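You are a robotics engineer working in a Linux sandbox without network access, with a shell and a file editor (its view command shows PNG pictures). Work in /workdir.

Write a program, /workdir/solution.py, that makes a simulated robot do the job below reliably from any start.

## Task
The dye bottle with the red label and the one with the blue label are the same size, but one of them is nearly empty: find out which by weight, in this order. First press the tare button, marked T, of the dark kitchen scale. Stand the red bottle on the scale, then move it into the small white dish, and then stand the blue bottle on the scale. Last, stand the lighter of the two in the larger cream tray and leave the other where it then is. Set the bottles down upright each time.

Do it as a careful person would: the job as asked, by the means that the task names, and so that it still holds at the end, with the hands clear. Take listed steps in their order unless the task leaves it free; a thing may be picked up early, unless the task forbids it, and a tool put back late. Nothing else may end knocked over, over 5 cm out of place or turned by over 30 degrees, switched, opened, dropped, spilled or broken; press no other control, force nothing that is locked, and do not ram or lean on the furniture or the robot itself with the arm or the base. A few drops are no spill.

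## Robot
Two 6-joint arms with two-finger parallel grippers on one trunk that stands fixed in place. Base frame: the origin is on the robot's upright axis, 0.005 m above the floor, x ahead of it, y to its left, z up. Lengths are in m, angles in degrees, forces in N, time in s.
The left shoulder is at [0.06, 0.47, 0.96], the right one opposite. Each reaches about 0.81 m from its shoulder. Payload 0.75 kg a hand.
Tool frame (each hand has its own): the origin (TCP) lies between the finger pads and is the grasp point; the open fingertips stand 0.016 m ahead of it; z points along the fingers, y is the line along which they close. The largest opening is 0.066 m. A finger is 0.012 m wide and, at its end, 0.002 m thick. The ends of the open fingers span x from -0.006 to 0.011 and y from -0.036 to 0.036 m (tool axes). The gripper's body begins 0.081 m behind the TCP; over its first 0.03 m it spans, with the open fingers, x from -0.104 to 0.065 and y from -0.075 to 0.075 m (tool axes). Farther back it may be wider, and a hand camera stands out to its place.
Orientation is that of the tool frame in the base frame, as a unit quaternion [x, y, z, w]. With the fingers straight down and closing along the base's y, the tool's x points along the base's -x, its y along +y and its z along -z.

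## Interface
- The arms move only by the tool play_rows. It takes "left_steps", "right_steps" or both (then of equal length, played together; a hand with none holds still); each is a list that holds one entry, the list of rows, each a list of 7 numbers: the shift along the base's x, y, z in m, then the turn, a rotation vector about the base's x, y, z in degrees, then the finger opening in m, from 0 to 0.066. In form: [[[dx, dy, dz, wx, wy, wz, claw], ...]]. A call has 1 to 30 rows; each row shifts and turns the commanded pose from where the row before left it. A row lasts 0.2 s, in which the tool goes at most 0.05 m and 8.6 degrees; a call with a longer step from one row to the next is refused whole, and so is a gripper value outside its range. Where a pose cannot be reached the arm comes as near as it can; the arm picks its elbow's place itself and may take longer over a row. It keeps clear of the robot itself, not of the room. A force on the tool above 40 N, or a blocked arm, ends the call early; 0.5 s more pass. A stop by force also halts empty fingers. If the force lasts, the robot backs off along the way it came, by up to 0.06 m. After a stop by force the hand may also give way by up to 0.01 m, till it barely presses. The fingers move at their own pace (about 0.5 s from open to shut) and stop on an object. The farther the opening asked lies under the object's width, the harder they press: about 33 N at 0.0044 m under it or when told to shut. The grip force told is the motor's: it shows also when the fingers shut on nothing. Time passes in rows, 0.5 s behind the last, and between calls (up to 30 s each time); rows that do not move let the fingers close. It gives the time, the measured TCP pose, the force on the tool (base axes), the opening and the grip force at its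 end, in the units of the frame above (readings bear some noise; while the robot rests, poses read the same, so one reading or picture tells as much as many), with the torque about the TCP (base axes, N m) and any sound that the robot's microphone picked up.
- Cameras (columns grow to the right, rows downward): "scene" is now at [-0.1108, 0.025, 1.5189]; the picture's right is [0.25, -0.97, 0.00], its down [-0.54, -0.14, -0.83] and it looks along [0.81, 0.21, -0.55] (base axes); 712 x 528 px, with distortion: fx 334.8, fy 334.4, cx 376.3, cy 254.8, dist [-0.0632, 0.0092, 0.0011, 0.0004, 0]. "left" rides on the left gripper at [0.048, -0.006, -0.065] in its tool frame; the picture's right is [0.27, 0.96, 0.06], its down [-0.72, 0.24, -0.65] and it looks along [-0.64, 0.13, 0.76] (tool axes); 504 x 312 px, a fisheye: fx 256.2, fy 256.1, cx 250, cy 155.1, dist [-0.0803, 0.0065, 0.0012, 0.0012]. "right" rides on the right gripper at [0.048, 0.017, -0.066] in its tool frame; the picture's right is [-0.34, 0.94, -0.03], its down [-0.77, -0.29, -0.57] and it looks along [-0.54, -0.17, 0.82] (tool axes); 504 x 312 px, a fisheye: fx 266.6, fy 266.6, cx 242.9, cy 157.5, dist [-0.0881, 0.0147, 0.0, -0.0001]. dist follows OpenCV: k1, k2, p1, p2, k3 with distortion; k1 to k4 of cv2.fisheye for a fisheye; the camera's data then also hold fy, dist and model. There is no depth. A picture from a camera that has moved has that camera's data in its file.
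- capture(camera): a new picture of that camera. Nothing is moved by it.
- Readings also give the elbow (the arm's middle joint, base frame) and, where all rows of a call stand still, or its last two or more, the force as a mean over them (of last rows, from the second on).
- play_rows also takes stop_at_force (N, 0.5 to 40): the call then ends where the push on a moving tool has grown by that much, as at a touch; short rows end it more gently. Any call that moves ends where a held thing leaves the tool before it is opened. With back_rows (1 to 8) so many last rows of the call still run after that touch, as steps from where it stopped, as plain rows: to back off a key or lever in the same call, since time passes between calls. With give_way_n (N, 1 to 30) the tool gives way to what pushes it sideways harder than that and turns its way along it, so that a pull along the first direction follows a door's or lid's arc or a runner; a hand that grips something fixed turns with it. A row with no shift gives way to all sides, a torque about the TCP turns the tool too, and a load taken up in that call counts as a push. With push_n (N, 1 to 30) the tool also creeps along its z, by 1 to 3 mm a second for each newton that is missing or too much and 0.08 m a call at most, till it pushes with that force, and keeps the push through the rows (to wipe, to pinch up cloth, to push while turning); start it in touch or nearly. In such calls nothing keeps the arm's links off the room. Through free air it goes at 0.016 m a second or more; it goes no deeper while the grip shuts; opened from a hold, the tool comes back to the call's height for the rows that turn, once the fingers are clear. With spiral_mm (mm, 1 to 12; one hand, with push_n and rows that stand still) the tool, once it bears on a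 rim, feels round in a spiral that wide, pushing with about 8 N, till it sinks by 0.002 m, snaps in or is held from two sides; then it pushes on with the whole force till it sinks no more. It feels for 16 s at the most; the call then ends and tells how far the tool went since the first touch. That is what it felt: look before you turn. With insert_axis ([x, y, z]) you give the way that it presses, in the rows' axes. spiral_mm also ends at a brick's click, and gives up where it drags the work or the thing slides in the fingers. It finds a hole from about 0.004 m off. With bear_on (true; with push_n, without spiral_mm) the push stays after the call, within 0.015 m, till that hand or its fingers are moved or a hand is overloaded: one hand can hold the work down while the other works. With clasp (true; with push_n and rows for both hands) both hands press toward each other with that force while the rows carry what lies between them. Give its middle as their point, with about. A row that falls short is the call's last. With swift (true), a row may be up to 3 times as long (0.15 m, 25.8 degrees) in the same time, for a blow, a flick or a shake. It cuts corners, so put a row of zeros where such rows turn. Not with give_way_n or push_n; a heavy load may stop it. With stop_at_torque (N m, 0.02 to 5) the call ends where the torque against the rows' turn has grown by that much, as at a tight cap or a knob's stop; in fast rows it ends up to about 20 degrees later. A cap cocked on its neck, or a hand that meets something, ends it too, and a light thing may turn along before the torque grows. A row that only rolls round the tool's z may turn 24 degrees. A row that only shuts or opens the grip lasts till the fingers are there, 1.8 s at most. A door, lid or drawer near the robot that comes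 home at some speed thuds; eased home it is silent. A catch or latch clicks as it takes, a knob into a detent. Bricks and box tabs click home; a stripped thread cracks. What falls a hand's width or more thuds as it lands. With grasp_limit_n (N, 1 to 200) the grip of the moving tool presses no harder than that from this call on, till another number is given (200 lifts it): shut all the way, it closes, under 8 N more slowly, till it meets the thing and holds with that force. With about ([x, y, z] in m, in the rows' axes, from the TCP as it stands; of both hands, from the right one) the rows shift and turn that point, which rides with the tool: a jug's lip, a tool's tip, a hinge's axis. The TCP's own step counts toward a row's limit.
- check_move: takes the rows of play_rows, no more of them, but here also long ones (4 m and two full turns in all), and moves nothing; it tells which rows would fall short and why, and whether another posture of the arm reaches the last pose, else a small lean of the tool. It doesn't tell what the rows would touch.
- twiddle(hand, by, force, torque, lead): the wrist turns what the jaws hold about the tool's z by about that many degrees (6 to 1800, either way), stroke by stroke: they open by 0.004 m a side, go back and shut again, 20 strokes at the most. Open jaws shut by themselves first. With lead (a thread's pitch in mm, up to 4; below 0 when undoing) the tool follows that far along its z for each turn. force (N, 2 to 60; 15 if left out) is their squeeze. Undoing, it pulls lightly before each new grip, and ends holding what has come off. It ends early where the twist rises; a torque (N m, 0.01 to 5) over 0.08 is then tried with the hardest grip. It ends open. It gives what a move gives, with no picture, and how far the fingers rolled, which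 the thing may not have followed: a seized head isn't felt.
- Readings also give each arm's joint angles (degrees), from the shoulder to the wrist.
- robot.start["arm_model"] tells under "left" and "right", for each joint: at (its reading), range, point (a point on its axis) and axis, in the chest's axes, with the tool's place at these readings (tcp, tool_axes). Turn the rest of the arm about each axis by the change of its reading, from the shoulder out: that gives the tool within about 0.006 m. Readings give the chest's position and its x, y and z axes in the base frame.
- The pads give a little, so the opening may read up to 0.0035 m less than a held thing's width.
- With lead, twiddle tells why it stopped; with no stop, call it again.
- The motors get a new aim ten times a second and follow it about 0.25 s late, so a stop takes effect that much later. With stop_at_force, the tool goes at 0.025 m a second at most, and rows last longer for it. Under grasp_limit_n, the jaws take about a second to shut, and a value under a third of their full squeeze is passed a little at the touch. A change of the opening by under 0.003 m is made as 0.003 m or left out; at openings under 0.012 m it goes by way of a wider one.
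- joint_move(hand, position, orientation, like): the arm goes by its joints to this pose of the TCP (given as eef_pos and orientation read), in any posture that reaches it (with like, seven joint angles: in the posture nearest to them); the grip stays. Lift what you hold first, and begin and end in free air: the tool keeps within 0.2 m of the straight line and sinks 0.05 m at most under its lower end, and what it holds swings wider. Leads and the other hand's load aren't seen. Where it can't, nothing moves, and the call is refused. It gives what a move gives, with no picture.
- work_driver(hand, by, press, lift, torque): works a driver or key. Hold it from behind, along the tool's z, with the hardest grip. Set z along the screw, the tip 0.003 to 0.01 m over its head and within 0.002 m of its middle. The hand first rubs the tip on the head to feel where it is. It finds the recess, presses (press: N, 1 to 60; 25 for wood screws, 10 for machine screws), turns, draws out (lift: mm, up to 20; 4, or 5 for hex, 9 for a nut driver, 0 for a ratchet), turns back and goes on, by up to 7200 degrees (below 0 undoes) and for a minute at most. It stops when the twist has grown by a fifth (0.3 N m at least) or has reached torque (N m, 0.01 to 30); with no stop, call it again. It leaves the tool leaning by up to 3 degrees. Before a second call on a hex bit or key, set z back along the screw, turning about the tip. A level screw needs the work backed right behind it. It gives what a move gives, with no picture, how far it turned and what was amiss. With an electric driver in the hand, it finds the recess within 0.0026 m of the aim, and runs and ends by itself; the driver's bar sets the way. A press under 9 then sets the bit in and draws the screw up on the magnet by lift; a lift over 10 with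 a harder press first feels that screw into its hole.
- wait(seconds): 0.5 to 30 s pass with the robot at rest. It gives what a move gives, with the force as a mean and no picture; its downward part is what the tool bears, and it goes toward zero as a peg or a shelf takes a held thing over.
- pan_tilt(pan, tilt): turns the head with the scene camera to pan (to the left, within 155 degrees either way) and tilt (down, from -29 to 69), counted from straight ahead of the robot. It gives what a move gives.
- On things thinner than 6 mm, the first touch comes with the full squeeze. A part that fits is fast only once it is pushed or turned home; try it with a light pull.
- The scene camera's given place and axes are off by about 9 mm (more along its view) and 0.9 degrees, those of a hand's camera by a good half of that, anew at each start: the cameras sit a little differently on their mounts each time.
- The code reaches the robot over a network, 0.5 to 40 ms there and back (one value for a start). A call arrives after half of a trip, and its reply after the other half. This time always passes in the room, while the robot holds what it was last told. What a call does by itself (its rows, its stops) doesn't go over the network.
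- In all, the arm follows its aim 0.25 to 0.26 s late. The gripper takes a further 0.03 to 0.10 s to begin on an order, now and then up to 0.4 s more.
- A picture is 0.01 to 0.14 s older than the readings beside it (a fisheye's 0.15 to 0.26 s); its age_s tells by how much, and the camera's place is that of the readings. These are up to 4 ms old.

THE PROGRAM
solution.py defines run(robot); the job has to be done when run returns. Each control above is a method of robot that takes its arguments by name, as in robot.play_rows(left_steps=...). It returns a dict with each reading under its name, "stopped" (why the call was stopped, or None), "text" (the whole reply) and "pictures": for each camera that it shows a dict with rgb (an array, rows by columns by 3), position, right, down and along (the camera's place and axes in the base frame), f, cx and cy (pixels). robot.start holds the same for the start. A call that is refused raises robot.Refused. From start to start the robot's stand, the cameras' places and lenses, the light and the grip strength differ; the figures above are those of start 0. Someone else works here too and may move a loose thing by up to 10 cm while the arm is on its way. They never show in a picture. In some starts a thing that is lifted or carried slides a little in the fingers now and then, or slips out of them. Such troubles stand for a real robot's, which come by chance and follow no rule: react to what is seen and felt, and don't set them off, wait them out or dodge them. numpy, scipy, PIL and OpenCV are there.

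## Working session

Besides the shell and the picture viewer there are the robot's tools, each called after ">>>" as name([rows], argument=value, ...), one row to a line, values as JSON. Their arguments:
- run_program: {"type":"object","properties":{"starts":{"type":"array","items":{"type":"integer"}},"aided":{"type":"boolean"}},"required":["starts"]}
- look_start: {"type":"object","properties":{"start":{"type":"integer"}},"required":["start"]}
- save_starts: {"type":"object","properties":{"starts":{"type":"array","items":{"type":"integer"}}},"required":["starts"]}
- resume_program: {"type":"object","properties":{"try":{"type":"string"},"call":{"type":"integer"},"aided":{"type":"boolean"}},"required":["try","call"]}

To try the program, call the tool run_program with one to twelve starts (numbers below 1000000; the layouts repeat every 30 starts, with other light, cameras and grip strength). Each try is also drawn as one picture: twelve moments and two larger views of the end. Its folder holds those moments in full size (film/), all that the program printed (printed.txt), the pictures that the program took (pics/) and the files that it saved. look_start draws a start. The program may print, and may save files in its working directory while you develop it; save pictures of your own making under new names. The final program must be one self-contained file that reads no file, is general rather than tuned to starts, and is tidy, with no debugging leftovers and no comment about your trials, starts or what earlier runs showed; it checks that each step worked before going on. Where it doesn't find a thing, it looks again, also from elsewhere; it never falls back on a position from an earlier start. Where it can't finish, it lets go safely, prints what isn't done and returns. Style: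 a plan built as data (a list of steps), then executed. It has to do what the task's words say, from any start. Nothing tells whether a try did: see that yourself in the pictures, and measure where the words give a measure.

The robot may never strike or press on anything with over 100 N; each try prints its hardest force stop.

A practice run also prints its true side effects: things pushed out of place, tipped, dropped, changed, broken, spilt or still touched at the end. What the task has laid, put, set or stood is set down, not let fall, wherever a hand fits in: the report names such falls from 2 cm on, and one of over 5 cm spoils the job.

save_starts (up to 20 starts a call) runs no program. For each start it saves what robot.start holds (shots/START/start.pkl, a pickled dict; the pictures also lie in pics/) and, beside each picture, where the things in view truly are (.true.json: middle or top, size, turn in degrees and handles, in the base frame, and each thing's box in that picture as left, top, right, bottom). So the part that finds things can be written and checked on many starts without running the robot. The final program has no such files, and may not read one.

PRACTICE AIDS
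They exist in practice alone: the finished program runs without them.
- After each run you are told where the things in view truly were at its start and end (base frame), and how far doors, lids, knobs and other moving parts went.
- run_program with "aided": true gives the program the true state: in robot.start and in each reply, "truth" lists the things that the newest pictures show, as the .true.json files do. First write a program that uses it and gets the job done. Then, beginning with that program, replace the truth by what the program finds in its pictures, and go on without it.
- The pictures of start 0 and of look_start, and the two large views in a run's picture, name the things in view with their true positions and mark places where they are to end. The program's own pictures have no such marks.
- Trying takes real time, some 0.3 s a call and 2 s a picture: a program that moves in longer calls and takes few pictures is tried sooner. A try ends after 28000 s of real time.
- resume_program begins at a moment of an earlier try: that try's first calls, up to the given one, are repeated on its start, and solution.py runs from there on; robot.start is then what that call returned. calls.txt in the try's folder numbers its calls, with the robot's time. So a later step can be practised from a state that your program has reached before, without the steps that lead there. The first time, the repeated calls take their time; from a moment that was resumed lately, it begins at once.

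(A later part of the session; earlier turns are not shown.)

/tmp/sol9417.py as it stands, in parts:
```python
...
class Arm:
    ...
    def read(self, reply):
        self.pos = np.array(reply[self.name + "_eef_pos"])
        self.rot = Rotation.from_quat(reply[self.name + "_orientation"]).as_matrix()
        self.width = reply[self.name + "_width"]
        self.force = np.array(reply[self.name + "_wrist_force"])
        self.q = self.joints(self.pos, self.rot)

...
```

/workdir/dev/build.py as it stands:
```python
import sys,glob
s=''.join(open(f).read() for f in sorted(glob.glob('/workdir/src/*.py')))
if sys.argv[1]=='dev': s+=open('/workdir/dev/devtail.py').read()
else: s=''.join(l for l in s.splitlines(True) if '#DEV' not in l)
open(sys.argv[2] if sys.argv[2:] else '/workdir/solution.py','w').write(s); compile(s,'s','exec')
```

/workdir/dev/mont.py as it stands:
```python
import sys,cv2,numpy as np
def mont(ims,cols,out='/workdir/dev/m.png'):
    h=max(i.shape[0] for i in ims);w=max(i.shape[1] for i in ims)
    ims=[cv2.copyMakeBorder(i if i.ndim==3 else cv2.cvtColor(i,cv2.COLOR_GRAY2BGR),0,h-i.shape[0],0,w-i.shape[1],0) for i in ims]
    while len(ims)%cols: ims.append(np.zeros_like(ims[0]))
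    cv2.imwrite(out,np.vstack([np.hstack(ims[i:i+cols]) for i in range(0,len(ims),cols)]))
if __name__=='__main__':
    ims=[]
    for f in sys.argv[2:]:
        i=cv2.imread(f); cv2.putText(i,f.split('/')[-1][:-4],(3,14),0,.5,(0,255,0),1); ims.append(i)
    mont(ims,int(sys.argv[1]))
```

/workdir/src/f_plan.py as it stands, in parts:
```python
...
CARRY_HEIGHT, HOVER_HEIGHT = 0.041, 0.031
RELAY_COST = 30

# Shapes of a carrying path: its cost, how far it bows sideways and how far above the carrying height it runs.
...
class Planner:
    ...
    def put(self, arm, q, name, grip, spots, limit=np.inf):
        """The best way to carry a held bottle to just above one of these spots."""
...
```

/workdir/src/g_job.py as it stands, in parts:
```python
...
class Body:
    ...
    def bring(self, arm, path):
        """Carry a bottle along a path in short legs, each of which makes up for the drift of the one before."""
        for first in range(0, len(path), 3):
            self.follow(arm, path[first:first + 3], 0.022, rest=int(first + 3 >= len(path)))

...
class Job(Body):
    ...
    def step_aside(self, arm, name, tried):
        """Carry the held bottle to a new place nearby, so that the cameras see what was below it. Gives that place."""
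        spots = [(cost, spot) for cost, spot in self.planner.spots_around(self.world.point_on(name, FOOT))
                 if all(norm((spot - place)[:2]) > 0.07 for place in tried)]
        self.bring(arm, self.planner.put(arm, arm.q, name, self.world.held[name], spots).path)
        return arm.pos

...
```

```bash
cd /workdir && cat src/d_world.py
```

```text
class World:
    """What is known of the things and of the robot's own errors."""

    STANDING = np.array([0.03, 0.03, 0.0007, 0.005, 0.005, 0])
    LOOSE = np.array([0.03, 0.03, 0.015, 0.2, 0.2, 0])
    HELD = np.array([0.006, 0.006, 0.006, 0.08, 0.08, 0])
    FLAT = np.array([0.03, 0.03, 0, 0, 0, 0.2])
    HEAD = np.array([0.007, 0.007, 0.012, 0.012, 0.012, 0.012])
    POSTURE = np.array([0.003, 0.003, 0.003, 0.022, 0.022, 0.022])

    def __init__(self, arms):
        self.arms = arms
        self.calibrated = {}
        self.trodden = []
        self.forget()

    def forget(self):
        """Begin anew, with nothing but the pictures of the fingertips."""
        errors = [(arm.name, part) for arm in self.arms for part in ("mount", "wrist", "posture")]
        self.belief = Belief(["table", ("scene", "mount"), *errors, *FLATS, *BOTTLES])
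        self.belief.reset("table", np.r_[UP * self.arms[0].foot[2], 0, 0, 0], [0, 0, 0.03, 0, 0, 0])
        self.belief.reset(("scene", "mount"), 0, self.HEAD)
        for arm in self.arms:
            self.belief.reset((arm.name, "mount"), 0, [0.004, 0.006, 0.009, 0.007, 0.007, 0.007])
            self.belief.reset((arm.name, "wrist"), 0, [0.003, 0.003, 0.003, 0.02, 0.02, 0.05])
        self.found = set()
        self.held = {}
        self.postures = {}
        for camera in list(self.calibrated):
            self.see_fingers(self.calibrated.pop(camera), 0)

    def bottles(self):
        return self.found.intersection(BOTTLES)

    def middle(self):
        return np.mean([self.place(name) for name in self.found], 0)

    def frame(self, name):
        return self.belief.frame(name)

    def place(self, name):
        return self.frame(name)[0]

    def axis(self, name):
        return self.frame(name)[1][:, 2]

    def point_on(self, name, height):
        return carry(self.frame(name), UP * height)

    def upright(self, name):
        return self.axis(name)[2] > np.cos(10 * DEGREE)

    def lies(self, name):
        return self.axis(name)[2] < np.cos(45 * DEGREE)

    def bears_on_scale(self, name):
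        return self.under(self.point_on(name, LABEL_MIDDLE)) == "scale"

    def stands_in(self, name, target):
        """Whether a bottle is upright and wholly on this flat thing."""
        origin, axes = self.frame(target)
        offset = abs((self.point_on(name, FOOT) - origin) @ axes)[:2]
        return self.upright(name) and bool(np.all(offset < np.subtract(HALF_SIZE[target], BODY_RADIUS)))

    def joints(self, arm, pos, rot):
        """The posture, as read, at which the tool truly has this pose."""
        error = self.belief.tool_error(arm.name)
        return arm.joints(pos - error[:3], rot @ turn(-error[3:]))

    def grip(self, name, tool):
        """A bottle's cap and axis in the axes of a tool."""
        return (self.place(name) - tool[0]) @ tool[1], self.axis(name) @ tool[1]

    def ride(self, name, arm):
        """Put a held bottle where the hand has taken it."""
        (cap, axis), tool = self.held[name], self.tool(arm)
        self.belief.reset(name, np.r_[carry(tool, cap) - UP * self.belief.table, tilt_to(tool[1] @ axis)], self.HELD)

    def tool(self, arm, q=None):
        """Where the tool truly is, now or at a posture."""
        error = self.belief.tool_error(arm.name)
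        pos, rot = (arm.pos, arm.rot) if q is None else arm.pose(q)
        return pos + error[:3], rot @ turn(error[3:])

    @contextlib.contextmanager
    def supposing(self, name, foot, axis=UP):
        """Think of a bottle as being elsewhere."""
        belief, self.belief = self.belief, self.belief.copy()
        self.belief[name][:] = np.r_[foot - axis * FOOT - UP * belief.table, tilt_to(axis)]
        yield
        self.belief = belief

    def under(self, point):
        """The flat thing below a point, or None for the bare table."""
        for name in FLATS:
            origin, axes = self.frame(name)
            if name in self.found and np.all(abs((point - origin) @ axes)[:2] < HALF_SIZE[name]):
                return name
        return None

    def observe(self, view, wanted):
        """Take a picture in. Gives the things that it shows; the wanted ones are sought far and wide."""
        if view.arm:
            change = norm(view.arm.q - self.postures.get(view.camera, np.inf))
            self.postures[view.camera] = view.arm.q
            self.belief.fade((view.camera, "posture"), 0.92 * np.exp(-change), self.POSTURE)
            self.see_fingers(view)
        else:
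            self.belief.loosen(("scene", "mount"), self.HEAD / 30)
        seen = set()
        first = self.held if "scale" in self.found else ["scale"]
        for name in dict.fromkeys([*first, *BOTTLES, *FLATS]):
            self.belief.correct(view)
            self.mask(view, name)
            see = self.see_bottle if name in BOTTLES else self.see_scale if name == "scale" else self.see_bowl
            if (name in wanted or name in self.found) and see(view, name, name in wanted):
                seen.add(name)
                self.found.add(name)
            if name == "scale" and name not in self.found:
                break
        self.belief.correct(view)
        return seen

    def mask(self, view, name):
        """Mark the part of the picture in which neither the robot nor another thing hides this one."""
        view.clear = view.lit.copy()
        for arm in self.arms:
            if arm is view.arm:
                for side in (1, -1):
                    view.paint(view.clear, carry(view.tool, finger_corners(arm.width, side)), 0, border=5)
                continue
            for middle, radius in zip(*arm.balls(arm.q)):
                sight = unit(middle - view.pos)
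                if sight @ view.rot[:, 2] > 0.4:
                    view.paint(view.clear, carry((middle, turn(tilt_to(sight))), ring(radius, 0, 12)), 0, border=1)
        for other in self.bottles() - {name}:
            if name in FLATS or norm(self.place(other) - view.pos) < norm(self.place(name) - view.pos):
                size = 9 if view.arm else 3
                view.clear[cv2.dilate(view.draw_bottle(self.frame(other)), np.ones((size, size), np.uint8)) > 0] = 0
        for other in self.found.intersection(FLATS[:FLATS.index(name)] if name in FLATS else ()):
            view.paint(view.clear, carry(self.frame(other), flat_edges(other, UP)[:, :3]), 0, border=2)

    def outline(self, view, name, belief):
        """A thing's frame, its edge samples that should show, the image they show in and how strongly."""
        belief.correct(view)
        if name == "fingers":
            return view.tool, finger_edges(view.arm.width), view.grey, 20
        frame = belief.frame(name)
        eye = (view.pos - frame[0]) @ frame[1]
        edges = flat_edges(name, eye) if name in FLATS else bottle_edges(eye)
        at, normal = view.normals(frame, edges)
        shown = sample(view.clear, at) > 0
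        if name in FLATS:
            return frame, edges[shown], view.grey, 10
        drawn = (view.draw_bottle(frame) == 2).astype(np.uint8)
        shown &= (sample(drawn, at - 2 * normal) > 0) & (sample(drawn, at + 2.5 * normal) == 0)
        return frame, edges[shown], view.tint[name], 8

    def snap(self, view, name, prior, windows):
        """Draw a thing's model onto the edges near it. Gives belief, cost, edge data and the counts
        of the samples that fit and that should show."""
        belief = prior
        for window in windows:
            frame, edges, image, contrast = self.outline(view, name, belief)
            if len(edges) < 10:
                return prior, np.inf, None, 0, 1
            pixels, normals, there = view.trace(image, frame, edges, window, contrast)
            data = edges[there, :3], pixels[there], normals[there]
            belief, cost, miss = prior.fitted(view, name, *data, max(window / 4, 0.8))
        return belief, cost, data, np.sum(abs(miss) < 1.2), len(edges)

    def see_fingers(self, view, share=0.78):
        """Learn from the open fingertips how a hand's camera truly sits; it takes a bright ground behind them."""
        if view.camera not in self.calibrated and view.arm.width > OPEN - 0.003:
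            belief, cost, _, fitting, shown = self.snap(view, "fingers", self.belief, (32, 18, 10, 5, 3))
            if fitting >= share * shown and cost < 25:
                self.belief = belief
                self.calibrated[view.camera] = view

    def adopt(self, view, name, fresh, cost, data, spread, stays, sure):
        """Take a fit over. A thing keeps its old place as evidence unless it is sure to have moved."""
        belief = fresh if sure and cost < 50 else None
        if stays and name in self.found:
            old = self.belief.copy()
            old.loosen(name, spread * 0.012)
            old, old_cost, _ = old.fitted(view, name, *data, 0.8)
            self.note = self.note[:4] + (round(old_cost),)  #DEV
            if old_cost < min(cost + 20, 60):
                belief = old
        if belief is fresh: debug("    new place", view.camera, self.note)  #DEV
        self.belief = belief or self.belief
        self.belief.correct(view)
        return belief is not None

    def accept(self, view, name, pose, spread, share, wanted):
        """Fit a thing to the edges from a rough pose, and take it if this share of them fits."""
        fresh = self.belief.copy()
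        fresh.reset(name, pose, spread)
        fresh, cost, data, fitting, shown = self.snap(view, name, fresh, (8, 4, 4) if view.arm else (3, 2, 3))
        self.note = name, int(fitting), shown, round(min(cost, 999)), None  #DEV
        self.belief.correct(view)
        stays = spread is not self.STANDING or abs(pose[2] - self.belief[name][2]) < 0.0025
        sure = wanted and fitting >= max(0.65 * shown, 36)
        fits = fitting >= np.clip(share * shown, 22, 42)
        return fits and self.adopt(view, name, fresh, cost, data, spread, stays, sure)

    def guess_flat(self, view, name, wanted):
        """Lists of rough poses of a flat thing: at its old place first, then farther afield."""
        table, old = self.belief.table, self.belief[name].copy()
        if name in self.found:
            if len(self.outline(view, name, self.belief)[1]) >= 22:
                yield [old]
                yield search_flat(view, name, table, old, 0.03, old[5])
            if wanted:
                yield search_flat(view, name, table, old, 0.16, old[5])
        elif name == "scale":
            yield search_flat(view, name, table, [self.arms[0].shoulder[0] + 0.4, 0], 0.75)
        else:
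            yield search_flat(view, name, table, self.middle(), 0.3)

    def expects(self, name, pose):
        return name in self.found and norm((pose - self.belief[name]) * [1, 1, 0, 0, 0, 0.1]) < 0.025

    def see_scale(self, view, name, wanted):
        """Take the first guess that fits; away from its old place the scale has to show better."""
        for number, pose in enumerate(itertools.chain.from_iterable(self.guess_flat(view, name, wanted))):
            expected = self.expects(name, pose)
            if (flat_looks_right(view, name, self.belief.frame_of(pose), expected)
                    and self.accept(view, name, pose, self.FLAT, 0.55 if expected and number else 0.7, wanted)):
                return True
        return False

    def see_bowl(self, view, name, wanted):
        """Fit tray or dish by its shading. As that doesn't measure its size, the filter gets a shrunken rim."""
        def refined(guess):
            match = shading_match(view, name, frame_of(guess)[0])
            if match(frame_of(guess)) < 0.15:
                return 0, guess
            return climb(lambda pose: match(frame_of(pose)), guess, [0.004, 0.004, 0, 0, 0, 0.06])

        frame_of = self.belief.frame_of
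        for guesses in self.guess_flat(view, name, wanted):
            fits = [refined(pose) for pose in guesses
                    if flat_looks_right(view, name, frame_of(pose), self.expects(name, pose))]
            score, pose = max(fits, key=lambda fit: fit[0] + 0.06 * self.expects(name, fit[1]), default=(0, None))
            self.note = name, round(float(score), 2), 0, 0, None  #DEV
            if score < (0.66 if len(guesses) == 1 else 0.5):
                continue
            fresh = self.belief.copy()
            fresh.reset(name, pose, self.FLAT)
            frame, edges, _, _ = self.outline(view, name, fresh)
            self.note = name, round(float(score), 2), len(edges), 0, None  #DEV
            if len(edges) >= 28:
                edges[:, :2] *= 0.3
                data = edges[:, :3], *view.normals(frame, edges)
                fresh, cost, _ = fresh.fitted(view, name, *data, 0.8)
                sure = wanted and score > (0.5 if name == "tray" else 0.58) + 0.02 * max(40 - len(edges), 0)
                if self.adopt(view, name, fresh, cost, data, self.FLAT, True, sure):
                    return True
        return False

    def see_bottle(self, view, name, wanted):
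        """Try the bottle as standing first. Else it is free: a guess is then its label's middle and its axis."""
        def standing(pose):
            return np.r_[pose[:2], FLOOR.get(self.under(pose[:3]), 0) - FOOT, 0, 0, 0]

        def free(guess):
            return np.r_[guess[:3] - unit(guess[3:]) * LABEL_MIDDLE - UP * self.belief.table, tilt_to(unit(guess[3:]))]

        def match(pose):
            return bottle_match(view, name, self.belief.frame_of(pose))

        def match_free(guess):
            return match(free(guess)) if name in self.held or 0.02 < guess[2] - self.belief.table < 0.08 else 0

        def spots(height):
            points = [view.point_at(pixel, self.belief.table + height) for pixel in view.blobs(name)]
            return [point for point in points if point is not None and norm(point - self.place("scale")) < 0.6]

        score, pose, spread, guesses = 0, None, self.STANDING, []
        if name in self.held:
            guesses = [np.r_[self.point_on(name, LABEL_MIDDLE), self.axis(name)]]
        elif starts := spots(0.05) + spots(0.13) + [self.belief[name]] * (name in self.found):
            score, pose = climb(match, max(map(standing, starts), key=match), [0.008, 0.008, 0.002, 0, 0, 0])
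            pose = standing(pose)
            if wanted and score < 0.75:
                guesses = [np.r_[spot, axis] for spot in spots(0.034) for axis in ring(1, 0, 18)]
                guesses = sorted(guesses, key=match_free)[-14:]
                guesses.append(np.r_[pose[:3] + UP * (self.belief.table + LABEL_MIDDLE), UP])
            if name in self.found and not self.upright(name):
                guesses.append(np.r_[self.point_on(name, LABEL_MIDDLE), self.axis(name)])
        needed = score + 0.1
        for guess in guesses:
            if match_free(guess) > 0.15:
                value, guess = climb(match_free, guess, [0.005, 0.005, 0.004, 0.08, 0.08, 0.06])
                if value > max(needed, score):
                    score, pose, spread = value, free(guess), self.LOOSE
        self.score = score  #DEV
        return score > 0.55 and self.accept(view, name, pose, spread, 0.55, wanted)
```

```bash
cd /workdir && python3 - <<'E'
import glob,re
for f in sorted(glob.glob('runs/0[12]*/out.txt')):
    L=open(f).read().split('\n')
    for i,l in enumerate(L):
        if l.startswith('  put '):
            j=i+1; mx=0
            while j<len(L) and L[j].startswith('   go'):
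                mx=max(mx,int(L[j].split()[2])); j+=1
            c=float(re.search(r'(?:seen|UNSEEN) (\S+)',l).group(1)) if re.search(r'(?:seen|UNSEEN) (\S+)',l) else -1
            if mx>35 or c>22: print(f[5:-8],i,mx,l[:70])
E
```

```text
020_start100 126 69   put red ('dish',) seen 42.9 miss 62 [ 2.7 -0.6 -1.7] [ 46.6  -0.3 -3
020_start91 219 74   put red ('tray',) seen 43.4 miss 116 [ 2.1 -0.2 -2.1] [ 37.4   0.  -
028_start217 236 75   put red ('tray',) seen 52.8 miss 179 [ 3.3  0.6 -1.2] [ 55.2  -0.8 -
028_start217 244 71   put red ('tray',) UNSEEN 15.7 miss 21 [ 3.1  0.5 -1.5] [ 55.2  -0.9 
028_start217 534 73   put red ('tray',) seen 38.0 miss 93 [ 1.7  0.1 -1.4] [ 51.8   0.2 -2
```

```bash
cd /workdir && cat dev/t14.py; cat dev/rp.py; ls dev
```

```text
exec(open('/workdir/dev/rp.py').read().split("if __name__")[0])
job=replay(sys.argv[1],int(sys.argv[2]),[int(sys.argv[2])]); w=job.world; P=job.planner
t=time.time(); way=P.turn_round('red'); print(way.cost,time.time()-t)
for q in way.path[:6]+way.path[6::4]+way.path[-1:]: print(q/DEGREE,way.arm.pose(q)[0]*1000)
# replay a try's log through the current program (moves are ignored: logged replies are fed in order)
import os,sys; sys.path.insert(0,'/workdir/dev')
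_f=f'/tmp/sol{os.getpid()}.py'; os.system('python3 /workdir/dev/build.py dev '+_f); exec(compile(open(_f).read(),_f,'exec'))
from mont import mont
def overlay(w,view,pic,names):
    im=pic['rgb'][:,:,::-1].copy(); w.belief.correct(view)
    im=cv2.resize(im,None,fx=2,fy=2)
    for n in list(w.found)+['fingers']*bool(view.arm):
        w.mask(view,'scale' if n=='fingers' else n); f,e,_,_=w.outline(view,n,w.belief)
        for u in view.project(carry(f,e[:,:3])): cv2.circle(im,tuple((u*2+.5).round().astype(int)),1,(0,255,0) if n in names else (0,128,255),-1)
    if not view.arm:
        u=np.clip((view.project(w.place('scale')+[.08,0,.04])*2).astype(int),[504,312],[920,744]); im=im[u[1]-312:u[1]+312,u[0]-504:u[0]+504].copy()
    return im
def replay(run,upto=999,show=()):
    L=pickle.load(open(f'/workdir/runs/{run}/log.pkl','rb'))
    class R: start=L[0][2]
    job=Job(R); w=job.world; k=0; ims=[]
    for n,a,o in L[1:]:
        _truth[:]=o.get('truth') or []; _t[0]=o.get('time_s',_t[0])
        if 'left_eef_pos' in o:
            for arm in job.arms.values():
                was=arm.width; g={b:w.grip(b,w.tool(arm)) for b in w.bottles()}; arm.read(o)
                if was>.045 and .026<arm.width<.045 and g:
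                    b=min(g,key=lambda b:norm(g[b][0])); w.held[b]=g[b][0]*[1,0,1],g[b][1]; holder=arm
                if w.held and arm is holder and not .026<arm.width<.045: job.let_fall(arm)
        if n.startswith('capture'):
            c=a['camera']; R.capture=lambda **kw:o
            if c!='scene':
                for b in w.held: w.ride(b,holder)
            print(k,end=''); seen=job.look(c,*FLATS)
            for b in w.held:
                if b in seen: w.held[b]=w.grip(b,w.tool(holder))
            if k in show: ims.append(overlay(w,job.views[c],o['pictures'][c],seen))
            k+=1
            if k>upto: break
    if ims: mont(ims,min(2,len(ims)))
    return job
_acc=World.accept
def acc(self,view,name,pose,*a,**k):
    r=_acc(self,view,name,pose,*a,**k)
    if name in os.environ.get('DBG',''): print('    ',view.camera,r,self.note,(pose*[1000,1000,1000,57,57,57]).round(),round(getattr(self,'score',0),2) if name in BOTTLES else '')
    return r
World.accept=acc
_flr=flat_looks_right
def flat_looks_right(view,name,frame,expected):
    r=_flr(view,name,frame,expected)
    if not r and name in os.environ.get('DBG',''): print('     looks wrong',name,(frame[0]*1000).round(),round(heading(frame[1][:,0])*57.3),expected)
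    return r
if __name__=='__main__':
    show=list(map(int,sys.argv[2:])); replay(sys.argv[1],max(show or [999]),show)
build.py
cal.py
calf.py
data.py
devtail.py
e1.py
e2.py
e3.py
e4.py
ev.py
evl.py
evs.py
fg.pkl
fg.py
fg2.py
fg3.py
fg4.py
fg5.py
fg6.py
fg_old.pkl
final_v1.py
fm.py
fr.py
fr2.py
fr3.py
fr4.py
gen.py
he.py
hs.py
inject.py
kin.py
lib.py
m.png
m0.png
m12.png
m18.png
m2.png
m6.png
mkset.py
mont.py
motion0.py
o.sh
pivot.py
prof.py
prof2.py
rp.py
rq.py
sh.py
src_bak1
st.py
sub.py
summ.py
t1.py
t10.py
t11.py
t12.py
t13.py
t14.py
t15.py
t2.py
t3.py
t4.py
t5.py
t6.py
t7.py
t8.py
t9.py
tip.py
```

```bash
cd /workdir; sed -n 100,140p runs/020_start100/out.txt | cut -c1-170; echo ......; sed -n 200,236p runs/020_start91/out.txt | cut -c1-170
```

```text
   go left 5 [-0.6 -2.8 -1.7] [ 1.1 -1.3 -8.7] 0.0659   
 look 82s scene  S[-3,-1,4] no-tray D[-2,-1,4] R[0,-1,2] B[-3,-1,4] Y[0,0,3] 
 look 82s left  S[-3,-1,4] D[-2,-1,4] R[-2,-1,3] [0, -5, -2, 0, -1, -1]
display 71 0.96 [1. 1.]
 look 85s left  S[-2,-1,4] D[-2,-1,4] R[-2,-1,3] [0, -5, -2, 0, -1, -1]
display 71 0.96 [1. 1.]
STEP move the red bottle into the dish
  way red left 0.4 [ -30.4   11.5   96.9  -47.3   25.4 -121.7] pitch 34.0
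   go left 2 [-0.5  0.5 -1.7] [-11.8   4.6  -5.9] 0.0659   
 look 87s left  S[-2,-1,4] D[-2,-1,4] R[-2,-1,3] [1, -5, -2, 0, -1, -1]
  way red left 0.3 [ -30.4   11.5   96.9  -47.1   25.5 -121.9] pitch 34.0
   go left 4 [0.1 1.6 0. ] [2.2 0.8 8.1] 0.0659   
 look 89s left  S[-2,-1,3] D[-2,-1,3] R[-2,-1,3] [0, -4, -2, 0, -1, -1]
   go left 3 [ 0.3  1.3 -0.3] [1.8 1.2 6.7] 0.0659   
   go left 4  [ 0.3 -1.5  3.9] 0.0352   
 look 92s shut  R[-3,-1,3] 
   go left 4 [-0.9 -1.  -0.6] [  1.   -0.7 -10.1] 0.0352   
 look 93s left  D[-2,-1,3] R[-2,0,4] [0, -4, -2, 0, -1, -1]
 look 93s scene  S[-2,-1,4] no-tray D[-2,0,4] R[-2,-1,3] Y[0,0,3] 
INJECT dish [-55.3  47.5]
  put red ('dish',) seen 2.7 miss 132 [ 2.6 -0.5 -1.5] [ 46.6  -0.2 -33.3]
   go left 5 [1.  0.8 2.6] [-16.    5.2  -4.7] 0.0352   
   go left 6 [ 0.1 -1.6  1.1] [-20.4   5.1  -7.5] 0.0352   
   go left 4 [-0.4  0.6  0.4] [ 4.2 -1.3  6.6] 0.0352   
 look 98s left  no-dish R[-2,2,2] [0, -4, -2, 0, -1, -1]
    new place scene ('dish', 0.8, 37, 0, 55)
 look 98s scene  S[-3,-1,4] T[-2,0,4] D[-1,1,4] R[-1,0,2] B[-3,-1,3] 
  put red ('dish',) seen 42.9 miss 62 [ 2.7 -0.6 -1.7] [ 46.6  -0.3 -33.3]
   go left 69 [ -6.3   7.8 -14.4] [-4.6  3.5 -1.5] 0.0352   
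   go left 69 [-1.3  2.9 -8.2] [-18.1  12.7  -7.1] 0.0352   
   go left 69 [-0.1  0.1 -6.5] [-15.5  11.1  -4.9] 0.0352   
   go left 9 [-0.3 -2.  -2.3] [ 4.3 -4.1  6.1] 0.0352   
   go left 1 [-0.6 -0.8  2.2] [-19.1  18.2  -6.3] 0.0352   
 look 118s left  no-dish R[-5,-3,1]t4/4 Y[-1,0,3] [2, -3, -2, 0, 1, 0]
 look 118s scene  S[-3,-1,3] T[-3,-1,3] D[-2,-1,3] B 
  put red ('dish',) seen 3.6 miss 17 [ 2.5 -0.2 -1.7] [ 47.3  -0.6 -32.4]
   go left 7 [ 0.2  1.4 -1. ] [-21.4  13.8  -6. ] 0.0352   
 look 121s left  no-dish R[-4,-1,3] Y[-2,0,3] [2, -3, -1, 0, 0, 0]
 look 121s scene  S[-3,-1,3] T[-3,-1,3] D[-2,-1,3] R[-3,-1,4]t1/0 B[-3,-1,3] 
  put red ('dish',) seen 3.1 miss 5 [ 2.7 -0.6 -2. ] [ 47.    0.1 -32.8]
   go left 2 [ 1.6  0.3 -6.2] [ 22.7 -18.4   4.2] 0.0352   
......
 look 174s scene  S[1,-3,6] T[0,-4,6] D[-2,-3,6] R B[2,-4,3] 
    new place right ('blue', 86, 87, 4, None)
 look 174s right  S[1,-3,6] T[0,-4,6] B[-1,-3,6] [1, 3, -2, -1, -2, -6]
display 196 0.91 [0.8 0.7]
 look 176s right  S[1,-3,6] T[0,-4,6] B[-1,-3,6] [1, 4, -3, -1, -2, -6]
display 196 0.91 [0.8 0.7]
STEP stand the lighter bottle in the tray
  way red right 2.7 [-12.2 -11.8 114.5  27.   41.5 145.3] pitch 47.0
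   go right 7 [ 1.6  2.4 -3.6] [-8.3  3.  -9.6] 0.0661   
 look 180s right  T[0,-4,6] D[-2,-3,6] R[-2,-2,6] B[-1,-3,6] [1, 1, -1, -2, -2, -5]
  way red right 2.0 [-11.7 -11.4 114.3  27.1  41.9 145.2] pitch 48.0
   go right 4 [-0.7 -1.5  0.5] [ 0.5 -1.2  8.6] 0.0661   
 look 182s right  T[0,-4,6] D[-2,-3,6] R[-2,-2,6] B[0,-3,6] [1, 0, 0, -1, -2, -6]
   go right 3 [-0.2 -0.3  0.8] [ 1.  -1.1  7.6] 0.0661   
   go right 4  [ 2.8 -2.6  8.7] 0.0353   
 look 185s shut  R[-2,-3,6]t0/1 
   go right 4 [-1.9  1.6  3.3] [  1.9   0.4 -10.1] 0.0353   
 look 186s right  T[0,-4,6] R[-2,-2,6]t1/1 B[0,-3,6] Y[-2,-5,5] [1, 1, 0, -2, -2, -6]
 look 186s scene  S[1,-3,6] T[0,-4,6] D[-2,-3,6] R[-2,-2,6]t0/1 B[-1,-3,6] Y[-1,-5,5] 
INJECT tray [-44.3 -50.2]
  put red ('tray',) seen 43.4 miss 116 [ 2.1 -0.2 -2.1] [ 37.4   0.  -43.4]
   go right 74 [ 13.1 -62.7  -4.2] [10.8 -0.7  5.6] 0.0353   
   go right 74 [  4.1 -39.7  -3. ] [10.9  0.   6.2] 0.0353   
   go right 74 [-0.1  1.1 -7.7] [-9.1 -6.4 -8.8] 0.0353   
   go right 8 [-1.8 -0.9 -0. ] [-12.8  -3.6  -5.6] 0.0353   
   go right 2 [1.1 0.7 0.6] [2.8 1.8 6.9] 0.0353   
 look 207s right  no-tray R[-5,-1,-1]t1/4 [1, 2, 0, -1, -1, -5]
    new place scene ('tray', 0.71, 34, 0, 85)
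 look 207s scene  S[1,-3,6] T[0,-5,6] D[-2,-3,6] B[-1,-3,6] 
  put red ('tray',) seen 7.3 miss 57 [ 2.2 -0.2 -2.2] [ 37.9  -1.  -43. ]
   go right 6 [ 1.2 -0.8 -0.6] [-13.8  -4.6  -7.6] 0.0353   
   go right 4 [ 0.1 -1.   0.3] [0.4 1.2 5.3] 0.0353   
 look 212s right  no-tray R[-3,-3,4]t0/2 Y[-2,-5,5] [3, 1, 3, -1, 1, -7]
 look 212s scene  S[0,-2,6] T[0,-5,6] D[-2,-2,6] R[-2,-4,5]t2/2 B[-1,-3,6] Y[-2,-4,5] 
  put red ('tray',) seen 3.8 miss 9 [ 2.  -0.1 -2.4] [ 37.2  -0.3 -43.6]
   go right 2 [-0.9 -0.8 -0.4] [-14.8  -4.6  -8.1] 0.0353   
 look 214s right  no-tray R[-2,-4,5] Y[-2,-4,5] [4, 0, 3, -1, 0, -6]
```

```bash
cd /workdir && python3 - <<'E'
import sys; sys.path.insert(0,'dev'); from sub import sub
if 'ASIDE_COST' not in open('src/f_plan.py').read():
    sub('f_plan.py', "RELAY_COST = 30\n", "RELAY_COST = 30  # of setting a bottle down on the way to change grips\nASIDE_COST = 22  # the most that a better view is worth: less than rolling the wrist right round\n")
    sub('g_job.py', "self.bring(arm, self.planner.put(arm, arm.q, name, self.world.held[name], spots).path)", "self.bring(arm, self.planner.put(arm, arm.q, name, self.world.held[name], spots, ASIDE_COST).path)")
E
python3 dev/build.py final; diff solution.py dev/final_v1.py; awk 'length>120' solution.py
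python3 - <<'E'
import ast,re,collections
s=open('/workdir/solution.py').read(); t=ast.parse(s)
words=collections.Counter(re.findall(r'[A-Za-z_]\w*',s))
for n in ast.walk(t):
    if isinstance(n,(ast.FunctionDef,ast.ClassDef)) and words[n.name]<2: print('unused def',n.name)
    if isinstance(n,ast.Name) and isinstance(n.ctx,ast.Store) and words[n.id]<2: print('unused name',n.id)
    if isinstance(n,ast.Attribute) and isinstance(n.ctx,ast.Store) and words[n.attr]<2: print('unused attr',n.attr)
    if isinstance(n,ast.FunctionDef):
        st={x.id for x in ast.walk(n) if isinstance(x,ast.Name) and isinstance(x.ctx,ast.Store)}|{a.arg for a in n.args.args}
        ld={x.id for x in ast.walk(n) if isinstance(x,ast.Name) and isinstance(x.ctx,ast.Load)}
        if st-ld-{'_','self'}: print('unused local',n.name,st-ld-{'_','self'})
print([l for l in s.split('\n') if re.search(r'debug|truth|open\(|pickle|report\(|\.note|start \d',l)])
E
```

```text
1002,1003c1002
< RELAY_COST = 30  # of setting a bottle down on the way to change grips
< ASIDE_COST = 22  # the most that a better view is worth: less than rolling the wrist right round
---
> RELAY_COST = 30
1709c1708
<         self.bring(arm, self.planner.put(arm, arm.q, name, self.world.held[name], spots, ASIDE_COST).path)
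---
>         self.bring(arm, self.planner.put(arm, arm.q, name, self.world.held[name], spots).path)
unused def run
unused def __getitem__
unused local fade {'part'}
[]
```

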